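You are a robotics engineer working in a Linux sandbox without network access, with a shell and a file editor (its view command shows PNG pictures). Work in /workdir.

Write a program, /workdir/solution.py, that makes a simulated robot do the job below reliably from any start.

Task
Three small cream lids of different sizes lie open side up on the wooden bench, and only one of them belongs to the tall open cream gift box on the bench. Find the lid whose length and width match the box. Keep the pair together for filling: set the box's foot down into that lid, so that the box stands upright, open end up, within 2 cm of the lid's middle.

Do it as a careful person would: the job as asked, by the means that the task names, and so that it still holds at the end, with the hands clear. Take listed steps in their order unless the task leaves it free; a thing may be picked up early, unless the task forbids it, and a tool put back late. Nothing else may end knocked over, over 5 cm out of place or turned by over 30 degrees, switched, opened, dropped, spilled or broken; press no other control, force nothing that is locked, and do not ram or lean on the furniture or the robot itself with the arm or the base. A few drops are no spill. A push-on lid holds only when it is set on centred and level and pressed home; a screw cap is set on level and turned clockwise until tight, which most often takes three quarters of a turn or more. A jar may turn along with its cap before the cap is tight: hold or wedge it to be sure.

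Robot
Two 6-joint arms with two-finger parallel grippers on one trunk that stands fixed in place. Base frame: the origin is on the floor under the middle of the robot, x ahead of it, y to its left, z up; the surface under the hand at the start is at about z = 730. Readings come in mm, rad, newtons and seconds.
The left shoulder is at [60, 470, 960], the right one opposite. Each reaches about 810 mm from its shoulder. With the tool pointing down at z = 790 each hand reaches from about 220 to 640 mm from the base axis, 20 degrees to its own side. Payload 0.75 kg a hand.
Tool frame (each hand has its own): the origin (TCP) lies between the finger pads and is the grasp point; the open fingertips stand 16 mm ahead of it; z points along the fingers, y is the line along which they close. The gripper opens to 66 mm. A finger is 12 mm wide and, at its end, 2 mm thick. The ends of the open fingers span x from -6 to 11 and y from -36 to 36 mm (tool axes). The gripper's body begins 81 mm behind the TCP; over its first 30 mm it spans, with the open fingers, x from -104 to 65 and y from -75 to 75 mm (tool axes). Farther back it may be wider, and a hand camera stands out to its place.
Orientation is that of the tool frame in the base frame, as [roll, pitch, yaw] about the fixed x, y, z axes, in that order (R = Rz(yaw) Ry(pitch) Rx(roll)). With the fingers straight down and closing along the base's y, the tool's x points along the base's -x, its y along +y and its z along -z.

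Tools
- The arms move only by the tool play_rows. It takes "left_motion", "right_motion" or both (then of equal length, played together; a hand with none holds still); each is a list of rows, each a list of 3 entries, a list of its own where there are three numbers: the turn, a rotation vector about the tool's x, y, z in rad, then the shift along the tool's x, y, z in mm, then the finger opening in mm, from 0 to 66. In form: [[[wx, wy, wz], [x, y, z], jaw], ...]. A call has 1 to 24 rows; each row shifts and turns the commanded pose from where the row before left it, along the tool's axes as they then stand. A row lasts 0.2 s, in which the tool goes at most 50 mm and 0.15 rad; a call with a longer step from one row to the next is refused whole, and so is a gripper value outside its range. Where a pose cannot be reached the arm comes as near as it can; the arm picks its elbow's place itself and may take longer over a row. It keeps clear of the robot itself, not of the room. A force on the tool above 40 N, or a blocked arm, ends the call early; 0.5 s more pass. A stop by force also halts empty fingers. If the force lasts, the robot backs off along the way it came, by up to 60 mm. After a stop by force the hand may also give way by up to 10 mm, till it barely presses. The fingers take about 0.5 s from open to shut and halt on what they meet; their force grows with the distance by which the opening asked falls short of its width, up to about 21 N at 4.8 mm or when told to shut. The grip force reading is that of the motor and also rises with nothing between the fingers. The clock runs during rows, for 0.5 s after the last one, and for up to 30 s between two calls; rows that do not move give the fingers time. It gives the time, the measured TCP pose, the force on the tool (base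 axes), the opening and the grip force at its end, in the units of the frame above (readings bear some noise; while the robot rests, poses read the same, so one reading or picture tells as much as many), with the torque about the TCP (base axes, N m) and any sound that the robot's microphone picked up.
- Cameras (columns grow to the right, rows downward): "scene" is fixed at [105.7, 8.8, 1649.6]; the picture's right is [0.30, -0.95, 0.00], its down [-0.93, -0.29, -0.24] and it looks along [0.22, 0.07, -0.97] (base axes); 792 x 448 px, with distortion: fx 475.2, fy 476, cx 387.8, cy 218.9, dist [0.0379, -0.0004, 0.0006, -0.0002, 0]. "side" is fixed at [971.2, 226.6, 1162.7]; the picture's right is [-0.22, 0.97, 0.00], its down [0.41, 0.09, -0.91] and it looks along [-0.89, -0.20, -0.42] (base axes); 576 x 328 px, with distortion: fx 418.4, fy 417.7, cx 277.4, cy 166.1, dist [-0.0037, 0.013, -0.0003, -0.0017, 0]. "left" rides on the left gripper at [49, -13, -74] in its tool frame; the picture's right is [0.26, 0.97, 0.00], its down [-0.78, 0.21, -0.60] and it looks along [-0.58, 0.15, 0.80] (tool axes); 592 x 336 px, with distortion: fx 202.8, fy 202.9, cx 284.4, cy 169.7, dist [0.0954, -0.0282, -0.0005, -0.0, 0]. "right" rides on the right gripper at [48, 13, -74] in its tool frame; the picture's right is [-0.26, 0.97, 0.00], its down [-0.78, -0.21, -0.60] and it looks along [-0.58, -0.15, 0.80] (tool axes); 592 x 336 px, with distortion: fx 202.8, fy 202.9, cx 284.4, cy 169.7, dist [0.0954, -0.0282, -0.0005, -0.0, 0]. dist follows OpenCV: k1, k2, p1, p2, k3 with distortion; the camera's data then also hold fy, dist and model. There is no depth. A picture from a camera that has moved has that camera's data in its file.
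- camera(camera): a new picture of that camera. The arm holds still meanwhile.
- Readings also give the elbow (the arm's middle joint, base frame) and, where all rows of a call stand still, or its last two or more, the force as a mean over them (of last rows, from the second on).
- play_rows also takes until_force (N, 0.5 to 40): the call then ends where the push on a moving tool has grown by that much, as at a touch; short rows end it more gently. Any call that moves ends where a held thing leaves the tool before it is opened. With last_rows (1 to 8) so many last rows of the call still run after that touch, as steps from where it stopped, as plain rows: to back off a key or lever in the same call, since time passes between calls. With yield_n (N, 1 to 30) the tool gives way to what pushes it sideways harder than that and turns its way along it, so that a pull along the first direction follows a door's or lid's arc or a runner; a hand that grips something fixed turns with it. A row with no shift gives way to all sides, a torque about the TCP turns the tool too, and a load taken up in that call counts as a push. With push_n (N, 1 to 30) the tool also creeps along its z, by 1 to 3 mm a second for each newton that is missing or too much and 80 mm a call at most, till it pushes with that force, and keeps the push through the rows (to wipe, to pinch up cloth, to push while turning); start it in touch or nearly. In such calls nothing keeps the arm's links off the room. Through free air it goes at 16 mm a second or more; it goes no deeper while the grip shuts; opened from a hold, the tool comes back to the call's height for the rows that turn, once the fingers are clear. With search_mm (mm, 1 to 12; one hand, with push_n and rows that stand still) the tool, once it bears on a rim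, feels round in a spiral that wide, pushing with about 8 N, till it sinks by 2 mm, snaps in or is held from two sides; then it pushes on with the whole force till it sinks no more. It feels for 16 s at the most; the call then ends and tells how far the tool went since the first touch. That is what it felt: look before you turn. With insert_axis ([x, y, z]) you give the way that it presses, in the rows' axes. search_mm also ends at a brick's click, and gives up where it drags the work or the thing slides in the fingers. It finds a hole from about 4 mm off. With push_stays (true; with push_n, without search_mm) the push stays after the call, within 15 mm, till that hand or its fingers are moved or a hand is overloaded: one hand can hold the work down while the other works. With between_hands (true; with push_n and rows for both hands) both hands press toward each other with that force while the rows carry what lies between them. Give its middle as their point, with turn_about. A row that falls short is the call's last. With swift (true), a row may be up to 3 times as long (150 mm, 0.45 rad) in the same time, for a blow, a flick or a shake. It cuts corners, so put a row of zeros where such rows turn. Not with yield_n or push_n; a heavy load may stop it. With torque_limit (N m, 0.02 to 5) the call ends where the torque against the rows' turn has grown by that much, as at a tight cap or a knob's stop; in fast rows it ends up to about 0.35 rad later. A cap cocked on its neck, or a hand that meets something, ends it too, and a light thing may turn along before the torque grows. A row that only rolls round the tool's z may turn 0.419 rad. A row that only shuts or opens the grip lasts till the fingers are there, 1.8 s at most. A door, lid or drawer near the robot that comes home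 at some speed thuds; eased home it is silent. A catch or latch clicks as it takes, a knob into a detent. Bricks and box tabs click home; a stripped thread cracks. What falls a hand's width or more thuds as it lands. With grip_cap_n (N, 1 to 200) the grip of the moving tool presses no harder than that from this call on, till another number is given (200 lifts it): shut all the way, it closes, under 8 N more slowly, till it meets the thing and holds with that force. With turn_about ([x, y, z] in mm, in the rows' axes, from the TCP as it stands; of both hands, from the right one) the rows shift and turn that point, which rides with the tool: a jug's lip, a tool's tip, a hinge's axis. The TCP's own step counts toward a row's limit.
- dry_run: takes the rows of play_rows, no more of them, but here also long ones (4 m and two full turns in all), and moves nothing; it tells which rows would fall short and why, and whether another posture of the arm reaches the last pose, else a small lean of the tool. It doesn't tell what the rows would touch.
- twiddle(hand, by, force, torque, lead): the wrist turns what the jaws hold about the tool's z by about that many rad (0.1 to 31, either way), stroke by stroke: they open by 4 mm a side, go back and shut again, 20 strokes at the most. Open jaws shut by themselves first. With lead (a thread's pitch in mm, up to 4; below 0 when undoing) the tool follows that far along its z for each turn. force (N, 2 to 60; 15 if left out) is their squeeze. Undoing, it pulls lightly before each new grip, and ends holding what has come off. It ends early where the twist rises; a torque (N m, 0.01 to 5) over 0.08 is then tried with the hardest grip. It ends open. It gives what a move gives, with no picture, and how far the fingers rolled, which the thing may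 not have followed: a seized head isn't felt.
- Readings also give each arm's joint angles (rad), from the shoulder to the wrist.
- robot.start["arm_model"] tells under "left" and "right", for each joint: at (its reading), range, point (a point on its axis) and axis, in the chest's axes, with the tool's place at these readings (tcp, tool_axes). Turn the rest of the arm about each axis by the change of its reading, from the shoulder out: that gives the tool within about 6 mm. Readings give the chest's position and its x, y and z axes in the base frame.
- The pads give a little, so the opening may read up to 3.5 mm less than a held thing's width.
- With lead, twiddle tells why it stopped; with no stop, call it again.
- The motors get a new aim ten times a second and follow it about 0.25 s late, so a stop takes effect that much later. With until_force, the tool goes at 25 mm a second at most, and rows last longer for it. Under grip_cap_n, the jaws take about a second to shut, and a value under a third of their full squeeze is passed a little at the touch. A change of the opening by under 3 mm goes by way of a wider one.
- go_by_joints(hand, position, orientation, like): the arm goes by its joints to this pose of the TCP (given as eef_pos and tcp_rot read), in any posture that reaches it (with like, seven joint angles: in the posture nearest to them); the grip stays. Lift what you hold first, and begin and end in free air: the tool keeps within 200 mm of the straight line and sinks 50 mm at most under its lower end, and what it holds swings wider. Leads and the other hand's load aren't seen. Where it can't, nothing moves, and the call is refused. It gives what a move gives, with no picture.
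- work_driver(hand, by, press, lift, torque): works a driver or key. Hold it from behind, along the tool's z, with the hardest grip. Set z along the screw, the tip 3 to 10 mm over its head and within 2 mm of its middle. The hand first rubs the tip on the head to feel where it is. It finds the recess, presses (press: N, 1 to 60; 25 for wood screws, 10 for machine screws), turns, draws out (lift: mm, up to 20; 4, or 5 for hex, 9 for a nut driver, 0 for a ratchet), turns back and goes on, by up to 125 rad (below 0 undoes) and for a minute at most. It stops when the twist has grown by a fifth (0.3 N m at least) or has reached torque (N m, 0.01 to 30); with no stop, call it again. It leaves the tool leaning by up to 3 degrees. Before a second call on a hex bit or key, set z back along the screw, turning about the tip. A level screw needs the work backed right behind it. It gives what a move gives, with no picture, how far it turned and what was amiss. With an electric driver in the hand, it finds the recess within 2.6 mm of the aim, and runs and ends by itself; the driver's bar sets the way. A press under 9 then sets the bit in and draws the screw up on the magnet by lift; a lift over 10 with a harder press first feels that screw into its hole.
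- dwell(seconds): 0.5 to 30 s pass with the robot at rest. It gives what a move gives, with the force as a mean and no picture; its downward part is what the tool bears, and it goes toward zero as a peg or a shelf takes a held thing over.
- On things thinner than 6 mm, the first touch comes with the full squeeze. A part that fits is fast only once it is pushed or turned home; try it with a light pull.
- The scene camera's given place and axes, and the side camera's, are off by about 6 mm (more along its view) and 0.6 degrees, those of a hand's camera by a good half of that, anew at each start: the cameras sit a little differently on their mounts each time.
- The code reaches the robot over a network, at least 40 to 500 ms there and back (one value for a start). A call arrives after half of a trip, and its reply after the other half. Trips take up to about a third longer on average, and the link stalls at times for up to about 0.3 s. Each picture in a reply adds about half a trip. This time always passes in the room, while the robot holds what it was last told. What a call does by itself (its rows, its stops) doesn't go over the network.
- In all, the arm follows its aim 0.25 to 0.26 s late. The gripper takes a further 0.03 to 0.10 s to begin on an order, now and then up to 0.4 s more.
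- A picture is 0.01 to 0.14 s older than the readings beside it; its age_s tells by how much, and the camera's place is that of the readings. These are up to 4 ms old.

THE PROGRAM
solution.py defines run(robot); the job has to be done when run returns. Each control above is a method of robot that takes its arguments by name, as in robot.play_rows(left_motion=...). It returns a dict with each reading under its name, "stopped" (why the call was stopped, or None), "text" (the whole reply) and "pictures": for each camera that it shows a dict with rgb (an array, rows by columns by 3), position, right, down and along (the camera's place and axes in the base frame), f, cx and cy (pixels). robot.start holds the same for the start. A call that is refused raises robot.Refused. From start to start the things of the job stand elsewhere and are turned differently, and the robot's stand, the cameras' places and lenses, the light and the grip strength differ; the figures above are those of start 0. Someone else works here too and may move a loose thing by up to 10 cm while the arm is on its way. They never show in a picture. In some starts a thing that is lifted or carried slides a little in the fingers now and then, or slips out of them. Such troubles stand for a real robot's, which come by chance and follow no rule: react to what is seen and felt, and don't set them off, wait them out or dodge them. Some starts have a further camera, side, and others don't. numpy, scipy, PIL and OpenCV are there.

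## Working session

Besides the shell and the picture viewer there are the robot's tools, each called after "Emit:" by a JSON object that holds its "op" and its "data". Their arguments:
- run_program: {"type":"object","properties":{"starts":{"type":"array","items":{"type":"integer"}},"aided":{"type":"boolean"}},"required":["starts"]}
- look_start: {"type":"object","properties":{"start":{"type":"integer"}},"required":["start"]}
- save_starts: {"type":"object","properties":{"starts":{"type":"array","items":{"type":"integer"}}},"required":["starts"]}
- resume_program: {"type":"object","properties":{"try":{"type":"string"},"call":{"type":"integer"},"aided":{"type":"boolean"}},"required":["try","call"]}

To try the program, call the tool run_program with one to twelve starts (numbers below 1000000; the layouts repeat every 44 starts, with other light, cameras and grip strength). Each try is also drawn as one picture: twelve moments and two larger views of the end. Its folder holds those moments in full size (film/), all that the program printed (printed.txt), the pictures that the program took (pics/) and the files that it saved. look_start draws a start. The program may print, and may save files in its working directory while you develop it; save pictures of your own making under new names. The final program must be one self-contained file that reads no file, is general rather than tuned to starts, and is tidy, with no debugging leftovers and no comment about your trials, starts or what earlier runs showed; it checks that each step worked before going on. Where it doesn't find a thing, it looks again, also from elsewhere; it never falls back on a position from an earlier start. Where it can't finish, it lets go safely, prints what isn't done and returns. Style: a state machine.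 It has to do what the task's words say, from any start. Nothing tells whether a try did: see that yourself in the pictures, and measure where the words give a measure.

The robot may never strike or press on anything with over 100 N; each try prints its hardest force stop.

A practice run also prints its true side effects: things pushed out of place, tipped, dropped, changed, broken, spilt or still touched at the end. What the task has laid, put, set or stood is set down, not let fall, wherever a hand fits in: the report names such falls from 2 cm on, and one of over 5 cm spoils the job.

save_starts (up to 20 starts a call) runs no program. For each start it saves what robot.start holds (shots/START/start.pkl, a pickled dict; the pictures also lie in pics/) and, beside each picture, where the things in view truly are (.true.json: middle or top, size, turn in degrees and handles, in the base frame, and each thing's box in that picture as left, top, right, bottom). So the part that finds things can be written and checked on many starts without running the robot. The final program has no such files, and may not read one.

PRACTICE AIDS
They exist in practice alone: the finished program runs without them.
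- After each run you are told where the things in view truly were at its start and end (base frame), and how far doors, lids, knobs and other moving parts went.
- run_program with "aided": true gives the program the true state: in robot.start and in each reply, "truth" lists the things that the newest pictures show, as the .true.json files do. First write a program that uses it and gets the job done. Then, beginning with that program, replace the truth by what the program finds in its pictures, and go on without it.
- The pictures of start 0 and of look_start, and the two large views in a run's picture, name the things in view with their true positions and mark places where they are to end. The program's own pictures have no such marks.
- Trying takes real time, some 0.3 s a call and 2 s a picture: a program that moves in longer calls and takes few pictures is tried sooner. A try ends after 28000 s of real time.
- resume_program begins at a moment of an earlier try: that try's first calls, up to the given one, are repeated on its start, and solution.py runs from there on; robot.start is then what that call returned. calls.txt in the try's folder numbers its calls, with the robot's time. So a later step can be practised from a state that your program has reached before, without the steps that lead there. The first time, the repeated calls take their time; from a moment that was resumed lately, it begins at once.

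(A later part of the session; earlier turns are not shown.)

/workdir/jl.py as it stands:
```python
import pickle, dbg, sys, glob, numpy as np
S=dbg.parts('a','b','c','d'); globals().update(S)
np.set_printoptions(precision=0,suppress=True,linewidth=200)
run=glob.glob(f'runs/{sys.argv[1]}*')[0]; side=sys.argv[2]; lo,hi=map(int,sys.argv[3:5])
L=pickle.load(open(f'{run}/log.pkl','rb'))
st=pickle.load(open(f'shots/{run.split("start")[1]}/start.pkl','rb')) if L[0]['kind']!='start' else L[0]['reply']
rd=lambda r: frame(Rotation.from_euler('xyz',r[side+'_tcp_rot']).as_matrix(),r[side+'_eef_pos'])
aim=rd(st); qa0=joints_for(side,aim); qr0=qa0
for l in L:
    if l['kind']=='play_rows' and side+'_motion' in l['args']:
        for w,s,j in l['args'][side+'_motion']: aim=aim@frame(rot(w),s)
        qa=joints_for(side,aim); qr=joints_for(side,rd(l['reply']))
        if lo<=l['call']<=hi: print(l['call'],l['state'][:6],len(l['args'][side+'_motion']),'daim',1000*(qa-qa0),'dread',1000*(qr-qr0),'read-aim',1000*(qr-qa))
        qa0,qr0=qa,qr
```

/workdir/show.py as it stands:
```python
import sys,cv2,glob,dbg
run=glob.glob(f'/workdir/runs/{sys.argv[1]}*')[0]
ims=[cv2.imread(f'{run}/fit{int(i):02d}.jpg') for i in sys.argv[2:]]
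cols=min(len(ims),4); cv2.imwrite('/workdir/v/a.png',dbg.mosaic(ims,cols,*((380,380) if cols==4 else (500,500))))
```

Emit:
{"op": "run_program", "data": {"starts": [5,7,9,10], "aided": true}}

```text
start 5: the program ran to its end; ended at 283 s after 119 calls; force stops 0; side effects: gift box is still touched; picture: runs/011_start5/film.png
truly, at the start (base frame, mm): wide gift box middle [494.0, -30.0, 786.0], turned -45.0 degrees; wide gift box lid middle [612.0, -199.0, 741.0], turned -34.0 degrees; maroon gift box lid middle [468.0, -168.0, 736.0], turned -45.0 degrees; slim gift box lid middle [355.0, 129.0, 741.0], turned -45.0 degrees; front left blank near short wall middle [374.0, 242.0, 731.0], turned to 0.0 degrees (shut 0.0, open 90.0); front right blank near short wall middle [488.0, 127.0, 731.0], turned to 0.0 degrees (shut 0.0, open 90.0); front left blank right long wall middle [462.0, 250.0, 731.0], turned to 0.0 degrees (shut 0.0, open 90.0); box blank middle [417.0, 290.0, 731.0], turned -42.0 degrees; front right blank left long wall middle [498.0, 215.0, 731.0], turned to 0.0 degrees (shut 0.0, open 90.0); front left blank left long wall middle [373.0, 330.0, 731.0], turned to 0.0 degrees (shut 0.0, open 90.0); box blank middle [537.0, 170.0, 731.0], turned -49.0 degrees; front right blank right long wall middle [577.0, 124.0, 731.0], turned to 0.0 degrees (shut 0.0, open 90.0); taped tray middle [640.0, 53.0, 739.0], turned -41.0 degrees
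truly, at the end (base frame, mm): wide gift box middle [492.0, -32.0, 838.0], turned -45.0 degrees; wide gift box lid middle [612.0, -202.0, 741.0], turned -33.0 degrees; front right blank near short wall middle [488.0, 127.0, 731.0], turned to 0.0 degrees (shut 0.0, open 90.0); slim gift box lid middle [355.0, 129.0, 741.0], turned -45.0 degrees; front right blank right long wall middle [577.0, 124.0, 731.0], turned to 0.0 degrees (shut 0.0, open 90.0); maroon gift box lid middle [468.0, -168.0, 736.0], turned -45.0 degrees; taped tray middle [640.0, 53.0, 739.0], turned -41.0 degrees; box blank middle [537.0, 170.0, 731.0], turned -49.0 degrees; front right blank left long wall middle [498.0, 215.0, 731.0], turned to 0.0 degrees (shut 0.0, open 90.0); front right blank far short wall middle [587.0, 212.0, 731.0], turned to 0.0 degrees (shut 0.0, open 90.0); front left blank right long wall middle [462.0, 250.0, 731.0], turned to 0.0 degrees (shut 0.0, open 90.0); front left blank near short wall middle [374.0, 242.0, 731.0], turned to 0.0 degrees (shut 0.0, open 90.0); bone folder middle [364.0, 485.0, 733.0], turned -37.0 degrees; maroon box lid middle [742.0, -49.0, 738.0], turned -48.0 degrees; box blank middle [417.0, 290.0, 731.0], turned -42.0 degrees; rear right blank near short wall middle [624.0, 261.0, 731.0], turned to 0.0 degrees (shut 0.0, open 90.0)
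truly, parts that move: front left blank near short wall turns from 0 (shut) to 90 (open) degrees: 0 at the start, 0 to 0 on the way, 0 at the end; front right blank near short wall turns from 0 (shut) to 90 (open) degrees: 0 at the start, 0 to 0 on the way, 0 at the end; front left blank right long wall turns from 0 (shut) to 90 (open) degrees: 0 at the start, 0 to 0 on the way, 0 at the end; front right blank left long wall turns from 0 (shut) to 90 (open) degrees: 0 at the start, 0 to 0 on the way, 0 at the end; front left blank left long wall turns from 0 (shut) to 90 (open) degrees: 0 at the start, 0 to 0 on the way, 0 at the end; front right blank right long wall turns from 0 (shut) to 90 (open) degrees: 0 at the start, 0 to 0 on the way, 0 at the end; front left blank far short wall turns from 0 (shut) to 90 (open) degrees: 0 at the start, 0 to 0 on the way, 0 at the end; top bench blank left long wall turns from 0 (shut) to 90 (open) degrees: -0 at the start, -0 to -0 on the way, -0 at the end
Not done: the box did not go down into the lid.
survey plan approach pick carry measure enter lift_out find_lid carry measure enter lift_out find_lid carry measure enter lift_out find_lid carry measure enter seat lift_out find_lid

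start 7: the program ran to its end; ended at 316 s after 125 calls; force stops 0; side effects: gift box is still touched; picture: runs/011_start7/film.png
truly, at the start (base frame, mm): wide gift box middle [423.0, 75.0, 786.0], turned -45.0 degrees; wide gift box lid middle [583.0, -135.0, 741.0], turned -175.0 degrees; slim gift box lid middle [355.0, 129.0, 741.0], turned -45.0 degrees; maroon gift box lid middle [468.0, -168.0, 736.0], turned -45.0 degrees; front left blank near short wall middle [374.0, 242.0, 731.0], turned to 0.0 degrees (shut 0.0, open 90.0); front right blank near short wall middle [488.0, 127.0, 731.0], turned to 0.0 degrees (shut 0.0, open 90.0); front left blank right long wall middle [462.0, 250.0, 731.0], turned to 0.0 degrees (shut 0.0, open 90.0); box blank middle [417.0, 290.0, 731.0], turned -42.0 degrees; front right blank left long wall middle [498.0, 215.0, 731.0], turned to 0.0 degrees (shut 0.0, open 90.0); front left blank left long wall middle [373.0, 330.0, 731.0], turned to 0.0 degrees (shut 0.0, open 90.0); box blank middle [537.0, 170.0, 731.0], turned -49.0 degrees; front left blank far short wall middle [461.0, 338.0, 731.0], turned to 0.0 degrees (shut 0.0, open 90.0); front right blank right long wall middle [577.0, 124.0, 731.0], turned to 0.0 degrees (shut 0.0, open 90.0); front right blank far short wall middle [587.0, 212.0, 731.0], turned to 0.0 degrees (shut 0.0, open 90.0); batch card middle [269.0, 396.0, 731.0], turned -45.0 degrees
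truly, at the end (base frame, mm): wide gift box middle [428.0, 70.0, 835.0], turned -45.0 degrees; wide gift box lid middle [576.0, -153.0, 741.0], turned -176.0 degrees; slim gift box lid middle [355.0, 129.0, 741.0], turned -45.0 degrees; front right blank near short wall middle [488.0, 127.0, 731.0], turned to 0.0 degrees (shut 0.0, open 90.0); front left blank near short wall middle [374.0, 242.0, 731.0], turned to 0.0 degrees (shut 0.0, open 90.0); front right blank left long wall middle [498.0, 215.0, 731.0], turned to 0.0 degrees (shut 0.0, open 90.0); box blank middle [537.0, 170.0, 731.0], turned -49.0 degrees; front left blank right long wall middle [462.0, 250.0, 731.0], turned to 0.0 degrees (shut 0.0, open 90.0); front right blank right long wall middle [577.0, 124.0, 731.0], turned to 0.0 degrees (shut 0.0, open 90.0); box blank middle [417.0, 290.0, 731.0], turned -42.0 degrees; front right blank far short wall middle [587.0, 212.0, 731.0], turned to 0.0 degrees (shut 0.0, open 90.0); front left blank left long wall middle [373.0, 330.0, 731.0], turned to 0.0 degrees (shut 0.0, open 90.0); front left blank far short wall middle [461.0, 338.0, 731.0], turned to 0.0 degrees (shut 0.0, open 90.0); taped tray middle [640.0, 53.0, 739.0], turned -41.0 degrees; rear right blank near short wall middle [624.0, 261.0, 731.0], turned to 0.0 degrees (shut 0.0, open 90.0); maroon gift box lid middle [468.0, -168.0, 736.0], turned -45.0 degrees
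truly, parts that move: front left blank near short wall turns from 0 (shut) to 90 (open) degrees: 0 at the start, 0 to 0 on the way, 0 at the end; front right blank near short wall turns from 0 (shut) to 90 (open) degrees: 0 at the start, 0 to 0 on the way, 0 at the end; front left blank right long wall turns from 0 (shut) to 90 (open) degrees: 0 at the start, 0 to 0 on the way, 0 at the end; front right blank left long wall turns from 0 (shut) to 90 (open) degrees: 0 at the start, 0 to 0 on the way, 0 at the end; front left blank left long wall turns from 0 (shut) to 90 (open) degrees: 0 at the start, 0 to 0 on the way, 0 at the end; front left blank far short wall turns from 0 (shut) to 90 (open) degrees: 0 at the start, 0 to 0 on the way, 0 at the end; front right blank right long wall turns from 0 (shut) to 90 (open) degrees: 0 at the start, 0 to 0 on the way, 0 at the end; front right blank far short wall turns from 0 (shut) to 90 (open) degrees: 0 at the start, 0 to 0 on the way, 0 at the end
Not done: the box did not go down into the lid.
survey plan approach pick carry measure enter seat lift_out find_lid carry measure enter seat lift_out find_lid carry measure enter lift_out find_lid carry measure enter seat lift_out find_lid

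start 9: the program ran to its end; ended at 259 s after 99 calls; force stops 0; side effects: none; picture: runs/011_start9/film.png
truly, at the start (base frame, mm): wide gift box middle [408.0, -32.0, 786.0], turned -45.0 degrees; wide gift box lid middle [610.0, -116.0, 741.0], turned -61.0 degrees; slim gift box lid middle [391.0, 164.0, 741.0], turned -45.0 degrees; maroon gift box lid middle [504.0, -133.0, 736.0], turned -45.0 degrees; front right blank near short wall middle [524.0, 162.0, 731.0], turned to 0.0 degrees (shut 0.0, open 90.0); front left blank near short wall middle [409.0, 277.0, 731.0], turned to 0.0 degrees (shut 0.0, open 90.0); front right blank left long wall middle [533.0, 250.0, 731.0], turned to 0.0 degrees (shut 0.0, open 90.0); front left blank right long wall middle [497.0, 285.0, 731.0], turned to 0.0 degrees (shut 0.0, open 90.0); box blank middle [573.0, 205.0, 731.0], turned -49.0 degrees; box blank middle [453.0, 325.0, 731.0], turned -42.0 degrees; front right blank right long wall middle [612.0, 160.0, 731.0], turned to 0.0 degrees (shut 0.0, open 90.0); front left blank left long wall middle [408.0, 365.0, 731.0], turned to 0.0 degrees (shut 0.0, open 90.0); front right blank far short wall middle [622.0, 248.0, 731.0], turned to 0.0 degrees (shut 0.0, open 90.0); taped tray middle [675.0, 88.0, 739.0], turned -41.0 degrees; front left blank far short wall middle [496.0, 374.0, 731.0], turned to 0.0 degrees (shut 0.0, open 90.0)
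truly, at the end (base frame, mm): wide gift box middle [609.0, -125.0, 788.0], turned -58.0 degrees; wide gift box lid middle [609.0, -125.0, 741.0], turned -59.0 degrees; batch card middle [304.0, 431.0, 731.0], turned -45.0 degrees; ink pad middle [240.0, 580.0, 738.0], turned -45.0 degrees; bone folder middle [399.0, 520.0, 733.0], turned -37.0 degrees; front left blank left long wall middle [408.0, 365.0, 731.0], turned to 0.0 degrees (shut 0.0, open 90.0); rubber stamp middle [191.0, 672.0, 769.0], turned -45.0 degrees; box blank middle [453.0, 325.0, 731.0], turned -42.0 degrees; front left blank near short wall middle [409.0, 277.0, 731.0], turned to 0.0 degrees (shut 0.0, open 90.0); front left blank far short wall middle [496.0, 374.0, 731.0], turned to 0.0 degrees (shut 0.0, open 90.0); banded bundle of 20 blanks middle [516.0, 615.0, 750.0], turned -43.0 degrees; top bench blank near short wall middle [564.0, 433.0, 735.0], turned to -0.0 degrees (shut 0.0, open 90.0); stay tape reel middle [361.0, 757.0, 739.0], turned -45.0 degrees; middle bench blank near short wall middle [562.0, 435.0, 733.0], turned to 0.0 degrees (shut 0.0, open 90.0); front left blank right long wall middle [497.0, 285.0, 731.0], turned to 0.0 degrees (shut 0.0, open 90.0); top bench blank left long wall middle [564.0, 522.0, 735.0], turned to -0.0 degrees (shut 0.0, open 90.0)
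truly, parts that move: front right blank near short wall turns from 0 (shut) to 90 (open) degrees: 0 at the start, 0 to 0 on the way, 0 at the end; front left blank near short wall turns from 0 (shut) to 90 (open) degrees: 0 at the start, 0 to 0 on the way, 0 at the end; front right blank left long wall turns from 0 (shut) to 90 (open) degrees: 0 at the start, 0 to 0 on the way, 0 at the end; front left blank right long wall turns from 0 (shut) to 90 (open) degrees: 0 at the start, 0 to 0 on the way, 0 at the end; front right blank right long wall turns from 0 (shut) to 90 (open) degrees: 0 at the start, 0 to 0 on the way, 0 at the end; front left blank left long wall turns from 0 (shut) to 90 (open) degrees: 0 at the start, 0 to 0 on the way, 0 at the end; front right blank far short wall turns from 0 (shut) to 90 (open) degrees: 0 at the start, 0 to 0 on the way, 0 at the end; front left blank far short wall turns from 0 (shut) to 90 (open) degrees: 0 at the start, 0 to 0 on the way, 0 at the end
Done: the box stands in its lid.
survey plan approach pick carry measure enter lift_out find_lid carry measure enter lift_out find_lid carry measure enter seat release finish

start 10: the program ran to its end; ended at 184 s after 84 calls; force stops 0; side effects: none; picture: runs/011_start10/film.png
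truly, at the start (base frame, mm): wide gift box middle [467.0, 132.0, 786.0], turned -45.0 degrees; wide gift box lid middle [559.0, 19.0, 741.0], turned -76.0 degrees; front left blank near short wall middle [374.0, 312.0, 731.0], turned to 0.0 degrees (shut 0.0, open 90.0); box blank middle [417.0, 361.0, 731.0], turned -42.0 degrees; slim gift box lid middle [355.0, 200.0, 741.0], turned -45.0 degrees; front left blank right long wall middle [462.0, 321.0, 731.0], turned to 0.0 degrees (shut 0.0, open 90.0); front left blank left long wall middle [372.0, 401.0, 731.0], turned to 0.0 degrees (shut 0.0, open 90.0); front right blank left long wall middle [498.0, 286.0, 731.0], turned to 0.0 degrees (shut 0.0, open 90.0); front left blank far short wall middle [461.0, 409.0, 731.0], turned to 0.0 degrees (shut 0.0, open 90.0); front right blank near short wall middle [488.0, 198.0, 731.0], turned to 0.0 degrees (shut 0.0, open 90.0); box blank middle [537.0, 241.0, 731.0], turned -49.0 degrees; front right blank far short wall middle [586.0, 283.0, 731.0], turned to 0.0 degrees (shut 0.0, open 90.0); batch card middle [269.0, 467.0, 731.0], turned -45.0 degrees; front right blank right long wall middle [577.0, 195.0, 731.0], turned to 0.0 degrees (shut 0.0, open 90.0); top bench blank near short wall middle [528.0, 469.0, 735.0], turned to -0.0 degrees (shut 0.0, open 90.0); middle bench blank near short wall middle [527.0, 470.0, 733.0], turned to 0.0 degrees (shut 0.0, open 90.0)
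truly, at the end (base frame, mm): wide gift box middle [554.0, 4.0, 788.0], turned -76.0 degrees; wide gift box lid middle [554.0, 4.0, 741.0], turned -76.0 degrees; batch card middle [269.0, 467.0, 731.0], turned -45.0 degrees; bone folder middle [364.0, 555.0, 733.0], turned -37.0 degrees; front left blank left long wall middle [372.0, 401.0, 731.0], turned to 0.0 degrees (shut 0.0, open 90.0); ink pad middle [205.0, 615.0, 738.0], turned -45.0 degrees; box blank middle [417.0, 361.0, 731.0], turned -42.0 degrees; front left blank near short wall middle [374.0, 312.0, 731.0], turned to 0.0 degrees (shut 0.0, open 90.0); front left blank far short wall middle [461.0, 409.0, 731.0], turned to 0.0 degrees (shut 0.0, open 90.0); front left blank right long wall middle [462.0, 321.0, 731.0], turned to 0.0 degrees (shut 0.0, open 90.0); top bench blank near short wall middle [528.0, 469.0, 735.0], turned to -0.0 degrees (shut 0.0, open 90.0); middle bench blank near short wall middle [527.0, 470.0, 733.0], turned to 0.0 degrees (shut 0.0, open 90.0); banded bundle of 20 blanks middle [481.0, 651.0, 750.0], turned -43.0 degrees; bottom bench blank near short wall middle [527.0, 470.0, 731.0], turned to 0.0 degrees (shut 0.0, open 90.0); top bench blank left long wall middle [529.0, 557.0, 735.0], turned to -0.0 degrees (shut 0.0, open 90.0); middle bench blank left long wall middle [530.0, 559.0, 733.0], turned to 0.0 degrees (shut 0.0, open 90.0)
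truly, parts that move: front left blank near short wall turns from 0 (shut) to 90 (open) degrees: 0 at the start, 0 to 0 on the way, 0 at the end; front left blank right long wall turns from 0 (shut) to 90 (open) degrees: 0 at the start, 0 to 0 on the way, 0 at the end; front left blank left long wall turns from 0 (shut) to 90 (open) degrees: 0 at the start, 0 to 0 on the way, 0 at the end; front right blank left long wall turns from 0 (shut) to 90 (open) degrees: 0 at the start, 0 to 0 on the way, 0 at the end; front left blank far short wall turns from 0 (shut) to 90 (open) degrees: 0 at the start, 0 to 0 on the way, 0 at the end; front right blank near short wall turns from 0 (shut) to 90 (open) degrees: 0 at the start, 0 to 0 on the way, 0 at the end; front right blank far short wall turns from 0 (shut) to 90 (open) degrees: 0 at the start, 0 to 0 on the way, 0 at the end; front right blank right long wall turns from 0 (shut) to 90 (open) degrees: 0 at the start, 0 to 0 on the way, 0 at the end
Done: the box stands in its lid.
survey plan approach pick carry measure enter lift_out find_lid carry measure enter lift_out find_lid carry measure enter seat release finish
```

```bash
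cd /workdir
for s in 5 9; do echo == $s; sed -n '/STATE measure/,$p' runs/011_start$s/out.txt | cut -c1-150 | head -34; done
```

```text
== 5
STATE measure call 20 
   truth@25 box [ 609 -207  831] -35 t19 f34; box lid [ 612 -199  741] -34 t0 f0;
   fit#6 lid sup 0.91 n 33 d [ 3.2 -0.7  5.3] [-0.4 -1.8  1.5]
   fit#7 box sup 0.90 n 64 d [-1.8 -5.8 -7.9] [ 1.   0.1 -0.3]
   sight [ 12.  -83.6 -53.5] eye dist 266
   truth@31 box [ 609 -207  828] -35 t19 f31; box lid [ 612 -199  741] -34 t0 f0;
   fit#8 lid sup 0.76 n 14 d [-21.8 -24.1  -9.8] [ 0.4  1.8 -4.1]
   fit#9 box sup 0.64 n 19 d [ 0.5  1.7 -2.2] [-0.5  2.2 -0.1]
   sight [ 86.  -32.1 -39.7] eye dist 377
   measure enter call 31 inset [9.5 9. ] depth -9.3 rpy [16.9  9.8 -0.2] ERR [-0.3 -1.   0.5]
STATE enter call 31 
   lead_to True call 32 inset [6.8 8.3] depth -9.7 rpy [15.   8.3 -0.5] 
   truth@33 box [ 612 -205  835] -35 t17 f40; box lid [ 612 -199  741] -34 t0 f0;
   fit#10 box sup 0.81 n 74 d [-0.1 -0.1 -0. ] [-0.  0.  0.]
   in hand True [-0.5  0.9  6.4] [-2.3 -0.7  0.3] width 1.4
   fit#11 lid sup 0.83 n 13 d [ 1.3 -1.1  0.2] [ 0.1  0.  -0.3]
   fit#12 box sup 0.29 n 8 d [-1.7 -2.1 -3.5] [-0.5 -0.3  0.2]
   track False call 34 inset [6.8 8.1] depth -9.9 rpy [15.1  8.4 -0.5] ERR [-1.7 -2.6 -7. ]
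STATE lift_out call 34 the box's foot did not get into the lid
   truth@36 box [ 611 -205  842] -35 t17 f46; box lid [ 612 -199  741] -34 t0 f0;
   fit#13 box sup 0.82 n 76 d [-0.1 -0.1  0. ] [-0.  0.  0.]
   in hand True [-0.5  0.9  6.4] [-2.3 -0.7  0.3] width 1.4
STATE find_lid call 36 
   truth@40 box [497 -34 837] -45 t0 f51; box lid [ 612 -199  741] -34 t0 f0;
STATE carry call 40 
   truth@44 box [ 610 -209  844] -35 t17 f48; box lid [ 612 -199  741] -34 t0 f0;
   fit#14 box sup 0.87 n 81 d [-0.4 -0.1 -0.1] [-0.   0.1  0.1]
   in hand True [-0.5  0.9  6.4] [-2.3 -0.7  0.3] width 1.4
STATE measure call 44 
   truth@49 box [ 608 -209  840] -35 t17 f44; box lid [ 612 -199  741] -34 t0 f0;
   fit#15 lid sup 0.84 n 39 d [20.  11.6  5.4] [ 0.1 -2.5  4.2]
   fit#16 box sup 0.90 n 69 d [-2.2 -3.4 -5.5] [ 0.8  1.  -0.3]
   sight [  9.7 -86.8 -48.6] eye dist 266
   truth@55 box [ 608 -209  838] -35 t17 f41; box lid [ 612 -199  741] -34 t0 f0;
== 9
STATE measure call 24 
   truth@28 box [ 597 -117  840] -64 t16 f44; box lid [ 610 -116  741] -61 t0 f0;
   fit#6 lid sup 0.70 n 28 d [  3.1   2.  -10.7] [0.7 2.2 0.8]
   fit#7 box sup 0.95 n 68 d [-4.2 -1.9 -3.6] [-0.4 -0.2 -3.3]
   sight [ 19.2 -92.1 -34. ] eye dist 237
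   truth@33 box [ 596 -117  837] -63 t16 f41; box lid [ 610 -116  741] -61 t0 f0;
   fit#8 lid sup 0.98 n 23 d [10.5  6.4 13.2] [ 0.6 -1.8  1.4]
   fit#9 box sup 0.84 n 39 d [ 1.3 -1.5 -5.2] [-1.2  0.8  0.1]
   sight [ 80.7 -30.2 -50.8] eye dist 346
   measure enter call 33 inset [4.4 3.9] depth -21.1 rpy [-13.9   8.3  -2.8] ERR [-0.1 -0.3  2. ]
STATE enter call 33 
   lead_to True call 37 inset [ 9.8 10.3] depth -13.7 rpy [-15.1   8.   -0.1] 
   truth@38 box [ 607 -117  837] -61 t17 f41; box lid [ 610 -116  741] -61 t0 f0;
   fit#10 box sup 0.91 n 61 d [-0.4 -0.2 -0.1] [-0.1  0.2 -0. ]
   in hand True [0.3 0.  1. ] [ 1.2 -0.4  0. ] width 1.4
   fit#11 lid sup 0.86 n 21 d [ 1.1 -0.4  0.2] [-0.   0.  -0.2]
   fit#12 box sup 0.38 n 15 d [-1.4  2.2 -0.6] [ 0.1  0.1 -1.3]
   track False call 39 inset [10.  10.4] depth -13.4 rpy [-15.    8.1  -0. ] ERR [-2.4 -1.8 -5.6]
STATE lift_out call 39 the box's foot did not get into the lid
   truth@41 box [ 607 -118  841] -61 t17 f45; box lid [ 610 -116  741] -61 t0 f0;
   fit#13 box sup 0.91 n 62 d [-0.7 -0.1 -0.2] [-0.   0.3  0.2]
   in hand True [0.3 0.  1. ] [ 1.2 -0.4  0. ] width 1.4
STATE find_lid call 41 
   truth@45 box [410 -35 827] -45 t1 f40; box lid [ 610 -116  741] -61 t0 f0;
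   truth@46 box [409 -35 827] -45 t1 f40; box lid [ 610 -116  741] -61 t0 f0;
STATE carry call 46 
   truth@50 box [ 613 -117  835] -63 t17 f39; box lid [ 610 -116  741] -61 t0 f0;
   fit#14 box sup 0.74 n 51 d [-7.7  1.1 -7.1] [0.2 1.7 1.8]
   in hand True [-0.8 -3.6  8.2] [-0.5  0.9 -1.3] width 1.4
STATE measure call 50 
   truth@54 box [ 612 -119  831] -63 t17 f36; box lid [ 610 -116  741] -61 t0 f0;
   fit#15 lid sup 0.92 n 43 d [-11.5   3.7   3. ] [-0.  -1.2  0.3]
   fit#16 box sup 0.88 n 54 d [18.3 -0.3 -7. ] [-0.4 -0.8 -3.9]
   sight [ 89.  -27.1 -36.6] eye dist 233
```

```bash
cd /workdir; for s in 5 7 9 10; do echo == $s; grep -E "^   (measure|track|seen_seated|lead_to False)" runs/011_start$s/out.txt | cut -c1-150; done
```

```text
== 5
   measure enter call 31 inset [9.5 9. ] depth -9.3 rpy [16.9  9.8 -0.2] ERR [-0.3 -1.   0.5]
   track False call 34 inset [6.8 8.1] depth -9.9 rpy [15.1  8.4 -0.5] ERR [-1.7 -2.6 -7. ]
   measure enter call 55 inset [8.8 3.7] depth -19.6 rpy [14.3  9.7 -0.7] ERR [-0.1 -1.2  0.4]
   track False call 59 inset [9.4 8.9] depth -11.7 rpy [14.5  8.4 -0.2] ERR [-2.2 -1.1 -6.2]
   measure enter call 80 inset [15.5 14.3] depth -1.4 rpy [18.2 12.9  1.5] ERR [ 1.4 -1.1 -0.6]
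   track False call 83 inset [ 2.4 11. ] depth -9.0 rpy [14.4  6.3  1. ] ERR [  2.4  -3.5 -11.2]
   measure enter call 103 inset [9.3 2.1] depth -17.6 rpy [14.6 10.  -0.7] ERR [ 0.7 -1.6  0.6]
   track True call 107 inset [ 8.7 14.2] depth -14.5 rpy [15.1  8.2 -0.1] ERR [ 0.9  0.4 -5.5]
   seen_seated False call 113 inset [-11.4  -6.8] depth 3.7 rpy [-2.7 -1.6  0.2] 
== 7
   measure enter call 32 inset [-0.9  1.7] depth -20.6 rpy [12.9 -4.1  0.7] ERR [-0.3 -0.4  0.6]
   track True call 35 inset [8.7 9.6] depth -10.6 rpy [14.9 -7.4 -0.1] ERR [ 1.3 -0.8 -2.9]
   seen_seated False call 41 inset [-3.9 -8.7] depth 20.6 rpy [ 0.2 -0.4  1.4] 
   measure enter call 59 inset [2.6 1.8] depth -20.0 rpy [12.7 -4.   2.2] ERR [0.9 0.1 0.9]
   track True call 62 inset [7.9 8.4] depth -8.9 rpy [14.  -5.2  0.3] ERR [ 0.9 -0.7 -4.2]
   seen_seated False call 68 inset [-1.8 -7.3] depth 4.3 rpy [ 0.  -1.3  0.3] 
   measure enter call 86 inset [6.4 1.8] depth -29.6 rpy [13.  -5.1  1.9] ERR [ 0.6 -1.1 -1.7]
   track False call 92 inset [8.3 8.9] depth -10.1 rpy [14.1 -5.6  0.2] ERR [ 0.7 -2.2  1.3]
   measure enter call 110 inset [-1.  -0.3] depth -19.5 rpy [13.  -3.8  1.7] ERR [0.8 0.1 1.3]
   track True call 114 inset [11.6 10. ] depth -11.5 rpy [14.6 -6.6 -0.1] ERR [-0.1 -1.8 -4.5]
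   seen_seated False call 119 inset [-9.  -9.7] depth 20.5 rpy [ 0.4 -0.5  0. ] 
== 9
   measure enter call 33 inset [4.4 3.9] depth -21.1 rpy [-13.9   8.3  -2.8] ERR [-0.1 -0.3  2. ]
   track False call 39 inset [10.  10.4] depth -13.4 rpy [-15.    8.1  -0. ] ERR [-2.4 -1.8 -5.6]
   measure enter call 59 inset [ 4.5 18.4] depth -13.1 rpy [-16.   -7.1   0.4] ERR [ 1.6 -0.4  2.6]
   track False call 64 inset [ 5.2 16.3] depth -9.4 rpy [-14.7  -7.   -1.5] ERR [ 5.7 -0.6 -6.5]
   measure enter call 84 inset [5.2 9.6] depth -17.5 rpy [-11.5  -5.8  -5.1] ERR [-0.3  3.3  3.4]
   track True call 87 inset [5.9 8. ] depth -12.3 rpy [-11.9  -7.5  -0.9] ERR [-0.4 -0.2 -0.6]
   seen_seated True call 92 inset [-5.4 -6.2] depth 20.5 rpy [ 0.5 -0.8  0.8] 
   seen_seated True
== 10
   measure enter call 26 inset [ 7.9 11.6] depth -30.8 rpy [15.8 -8.4 -2. ] ERR [-0.2  0.7 -0.9]
   track False call 30 inset [8.1 8.8] depth -9.9 rpy [14.5 -7.1  0.2] ERR [-0.9  0.2  1.2]
   measure enter call 47 inset [ 5.2 14.6] depth -27.7 rpy [16.3 -9.2 -2.9] ERR [ 2.   3.6 -2.6]
   track False call 50 inset [ 7.9 10.4] depth -9.8 rpy [15.2 -7.9 -0.4] ERR [ 0.4  3.3 -0.3]
   measure enter call 67 inset [15.1 13.4] depth -31.5 rpy [15.2  7.7  1.1] ERR [-0.2  1.5 -1.8]
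   track True call 71 inset [8.4 7.7] depth -8.3 rpy [14.8  8.5 -0.4] ERR [-0.4  0.9 -0.6]
   seen_seated True call 77 inset [-9.1 -5.8] depth 18.3 rpy [ 0.5 -0.2 -0.2] 
   seen_seated True
```

```bash
cd /workdir && cat build.sh && wc -l src/*.py devtail.py && cat src/a_head.py src/b_vision.py
```

```text
#!/bin/bash
cd /workdir; cat src/*.py > solution.py; [ "$1" = final ] || cat devtail.py >> solution.py; python3 -c "import ast;ast.parse(open('solution.py').read())"
   95 src/a_head.py
  118 src/b_vision.py
  182 src/c_fit.py
  215 src/d_arm.py
  142 src/e_plan.py
  314 src/f_job.py
   73 devtail.py
 1139 total
"""Stand the tall gift box in the lid that matches it.

The box and the lids are found by their cream rims. One hand carries the box,
the camera of the other hand watches its foot, and the foot goes into the lid
corner first. Lengths are in mm, angles in rad, poses are 4 x 4 matrices.
"""
from collections import Counter, namedtuple
from itertools import product

import cv2
import numpy as np
from scipy.spatial.transform import Rotation

BENCH_Z = 730.0
BOX = np.array([89.0, 44.0, 113.0])     # the gift box: length, width, height
LID_EXCESS = 6.0                        # a lid is this much longer and wider than its box
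LID = np.array([BOX[0] + LID_EXCESS, BOX[1] + LID_EXCESS, 22.0])
BOARD = 2.0                             # thickness of the card
UP = np.array([0.0, 0.0, 1.0])
DEG = np.pi / 180
inv = np.linalg.inv
norm = np.linalg.norm


# ------------------------------------------------------------------ geometry

def rot(vector):
    return Rotation.from_rotvec(vector).as_matrix()


def rotvec(matrix):
    return Rotation.from_matrix(matrix).as_rotvec()


def rx(a):
    return np.array([[1, 0, 0], [0, np.cos(a), -np.sin(a)], [0, np.sin(a), np.cos(a)]])


def ry(a):
    return np.array([[np.cos(a), 0, np.sin(a)], [0, 1, 0], [-np.sin(a), 0, np.cos(a)]])


def rz(a):
    return np.array([[np.cos(a), -np.sin(a), 0], [np.sin(a), np.cos(a), 0], [0, 0, 1]])


def unit(v):
    return v / (norm(v, axis=-1, keepdims=True) + 1e-12)


def frame(rotation=np.eye(3), position=(0, 0, 0)):
    pose = np.eye(4)
    pose[:3, :3], pose[:3, 3] = rotation, position
    return pose


def shift(x, y, z):
    return frame(position=(x, y, z))


def apply(pose, points):
    return np.asarray(points, float) @ pose[:3, :3].T + pose[:3, 3]


def turn_about(pivot, rotation):
    return frame(rotation, pivot - rotation @ pivot)


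def on_bench(x, y, yaw):
    return frame(rz(yaw), (x, y, BENCH_Z))


def yaw_of(pose):
    return np.arctan2(pose[1, 0], pose[0, 0])


def tilt_of(pose):
    return np.arccos(np.clip(pose[2, 2], -1, 1))


def gap(a, b):
    """Distance and angle between two poses."""
    return norm(a[:3, 3] - b[:3, 3]), norm(rotvec(a[:3, :3].T @ b[:3, :3]))


def blend(a, b, t):
    turn = rotvec(a[:3, :3].T @ b[:3, :3])
    return frame(a[:3, :3] @ rot(t * turn), (1 - t) * a[:3, 3] + t * b[:3, 3])


def facing_like(pose, other):
    """Of the two poses that a half turn makes alike, the one nearer to `other`."""
    return pose if pose[:3, 0] @ other[:3, 0] >= 0 else pose @ frame(rz(np.pi))


# -------------------------------------------------------------------- vision

class View:
    """A picture with its camera."""

    def __init__(self, picture):
        axes = np.column_stack([picture[k] for k in ("right", "down", "along")])
        self.pose = frame(rot(rotvec(axes)), picture["position"])
        self.focal = np.array([picture["f"], picture.get("fy", picture["f"])])
        self.centre = np.array([picture["cx"], picture["cy"]])
        self.dist = picture.get("dist", np.zeros(5))
        self.rgb = np.asarray(picture["rgb"], np.float32) + 15
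        self.size = np.array(self.rgb.shape[1::-1])
        self.black = 0.36 * np.percentile(self.rgb[..., 0], 85)     # the robot is darker than this

    @property
    def eye(self):
        return self.pose[:3, 3]

    def project(self, points):
        """Pixels of base-frame points; those out of the lens's field get negative ones."""
        p = (points - self.eye) @ self.pose[:3, :3]
        depth = np.maximum(p[..., 2], 1e-3)
        x, y = p[..., 0] / depth, p[..., 1] / depth
        k1, k2, p1, p2, k3 = self.dist
        r2 = x * x + y * y
        radial = 1 + r2 * (k1 + r2 * (k2 + r2 * k3))
        xy = np.stack([x * radial + 2 * p1 * x * y + p2 * (r2 + 2 * x * x),
                       y * radial + p1 * (r2 + 2 * y * y) + 2 * p2 * x * y], -1)
        return np.where(r2[..., None] < 3.2, xy * self.focal + self.centre, -99.0)

    def shows(self, pixels, margin=0):
        return np.all((pixels >= margin) & (pixels <= self.size - 1 - margin), axis=-1)

    def sample(self, pixels):
        return cv2.remap(self.rgb, pixels.astype(np.float32), None, cv2.INTER_LINEAR,
                         borderMode=cv2.BORDER_REPLICATE)


# A rectangular rim, as it would be if it lay at the height of a lid's rim.
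Rim = namedtuple("Rim", "middle yaw length width score shade")
MAP_STEP, MAP_REACH, MAP_MIDDLE = 1.5, 450.0, np.array([470.0, 0.0])


def map_points(turn, cells):
    """Base-frame points of cells (column, row) of a map of the bench that is turned by `turn`."""
    xy = (cells * MAP_STEP - MAP_REACH) @ rz(turn)[:2, :2].T + MAP_MIDDLE
    return np.concatenate([xy, np.full(xy.shape[:-1] + (1,), BENCH_Z + LID[2])], -1)


def ridges(brightness, span):
    """How clearly (0 to 1) a thin bright line runs along the row through each cell."""
    smooth = cv2.blur(brightness, (5, 1))
    rise, fall = (smooth - np.roll(smooth, s, 0) for s in (span, -span))
    strength = 0.25 * np.maximum(rise, fall).clip(0, 0.3) + np.minimum(rise, fall).clip(-0.05)
    return cv2.dilate(np.clip((strength - 0.02) / 0.1, 0, 1), np.ones((3, 1)))


def rectangles(along, across, arm=12, smallest=16, largest=115):
    """Rectangles (score, left, top, right, bottom) whose four sides lie on ridges."""
    def corners(sx, sy):
        a = cv2.blur(along, (arm, 1), anchor=(0 if sx > 0 else arm - 1, 0))
        b = cv2.blur(across, (1, arm), anchor=(0, 0 if sy > 0 else arm - 1))
        both = cv2.GaussianBlur(a * b, (0, 0), 0.8)
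        return np.argwhere((both > 0.15) & (both == cv2.dilate(both, np.ones((5, 5)))))[:, ::-1]

    rows, columns = np.cumsum(along, 1), np.cumsum(across, 0)
    found = []
    for sy in (1, -1):
        first, second = corners(1, sy), corners(-1, -sy)
        span = (second[None] - first[:, None]) * (1, sy)
        i, j = np.nonzero(np.all((span >= smallest) & (span <= largest), -1))
        (x0, y0), (x1, y1) = np.minimum(first[i], second[j]).T, np.maximum(first[i], second[j]).T
        sides = np.array([(rows[y, x1] - rows[y, x0]) / (x1 - x0) for y in (y0, y1)]
                         + [(columns[y1, x] - columns[y0, x]) / (y1 - y0) for x in (x0, x1)])
        score = 0.7 * sides.mean(0) + 0.3 * sides.min(0)
        found += [r for r in zip(score, x0, y0, x1, y1) if r[0] > 0.45]
    return found


def find_rims(view):
    """The rims in a picture that have grey card inside and wood around them."""
    n = int(2 * MAP_REACH / MAP_STEP)
    cells = np.stack(np.meshgrid(np.arange(n), np.arange(n)), -1).astype(float)
    flat = np.log(view.sample(view.project(map_points(0, cells))))
    pixel = (view.eye[2] - BENCH_Z) / view.focal[0]
    span = int(np.clip(round(1.8 * pixel / MAP_STEP), 2, 4))
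    found = []
    for turn in np.arange(0, 90, 2.5) * DEG:
        matrix = cv2.getRotationMatrix2D((n / 2, n / 2), turn / DEG, 1)
        image = cv2.warpAffine(flat, matrix, (n, n), borderMode=cv2.BORDER_REPLICATE)
        bright, warmth = image[..., 1].copy(), image[..., 0] - image[..., 2]
        for score, x0, y0, x1, y1 in rectangles(ridges(bright, span), ridges(bright.T, span).T):
            if min(x0, y0) < 10:
                continue
            inside = np.s_[y0 + 3:y1 - 2, x0 + 3:x1 - 2]
            around = np.s_[y0 - 10:y1 + 11, x0 - 10:x1 + 11]
            if np.percentile(warmth[around], 80) - np.percentile(warmth[inside], 85) < 0.15:
                continue
            rim = np.median(bright[[y0, y1], x0:x1])
            size = np.array([x1 - x0, y1 - y0]) * MAP_STEP + BOARD
            middle = map_points(turn, np.array([x0 + x1, y0 + y1]) / 2)[:2]
            found.append(Rim(middle, turn + (size[1] > size[0]) * np.pi / 2, size.max(), size.min(),
                             score, rim - np.percentile(bright[inside], 35)))
    rims = []
    for rim in sorted(found, key=lambda r: -r.score):
        if all(norm(rim.middle - r.middle) + abs(rim.length - r.length) / 2 > 12 for r in rims):
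            rims.append(rim)
    return rims


def raised(view, rim, height):
    """The pose and the length and width of a thing of this height that has this rim."""
    scale = (view.eye[2] - BENCH_Z - height) / (view.eye[2] - BENCH_Z - LID[2])
    middle = view.eye[:2] + scale * (rim.middle - view.eye[:2])
    return on_bench(*middle, rim.yaw), scale * np.array([rim.length, rim.width])
```

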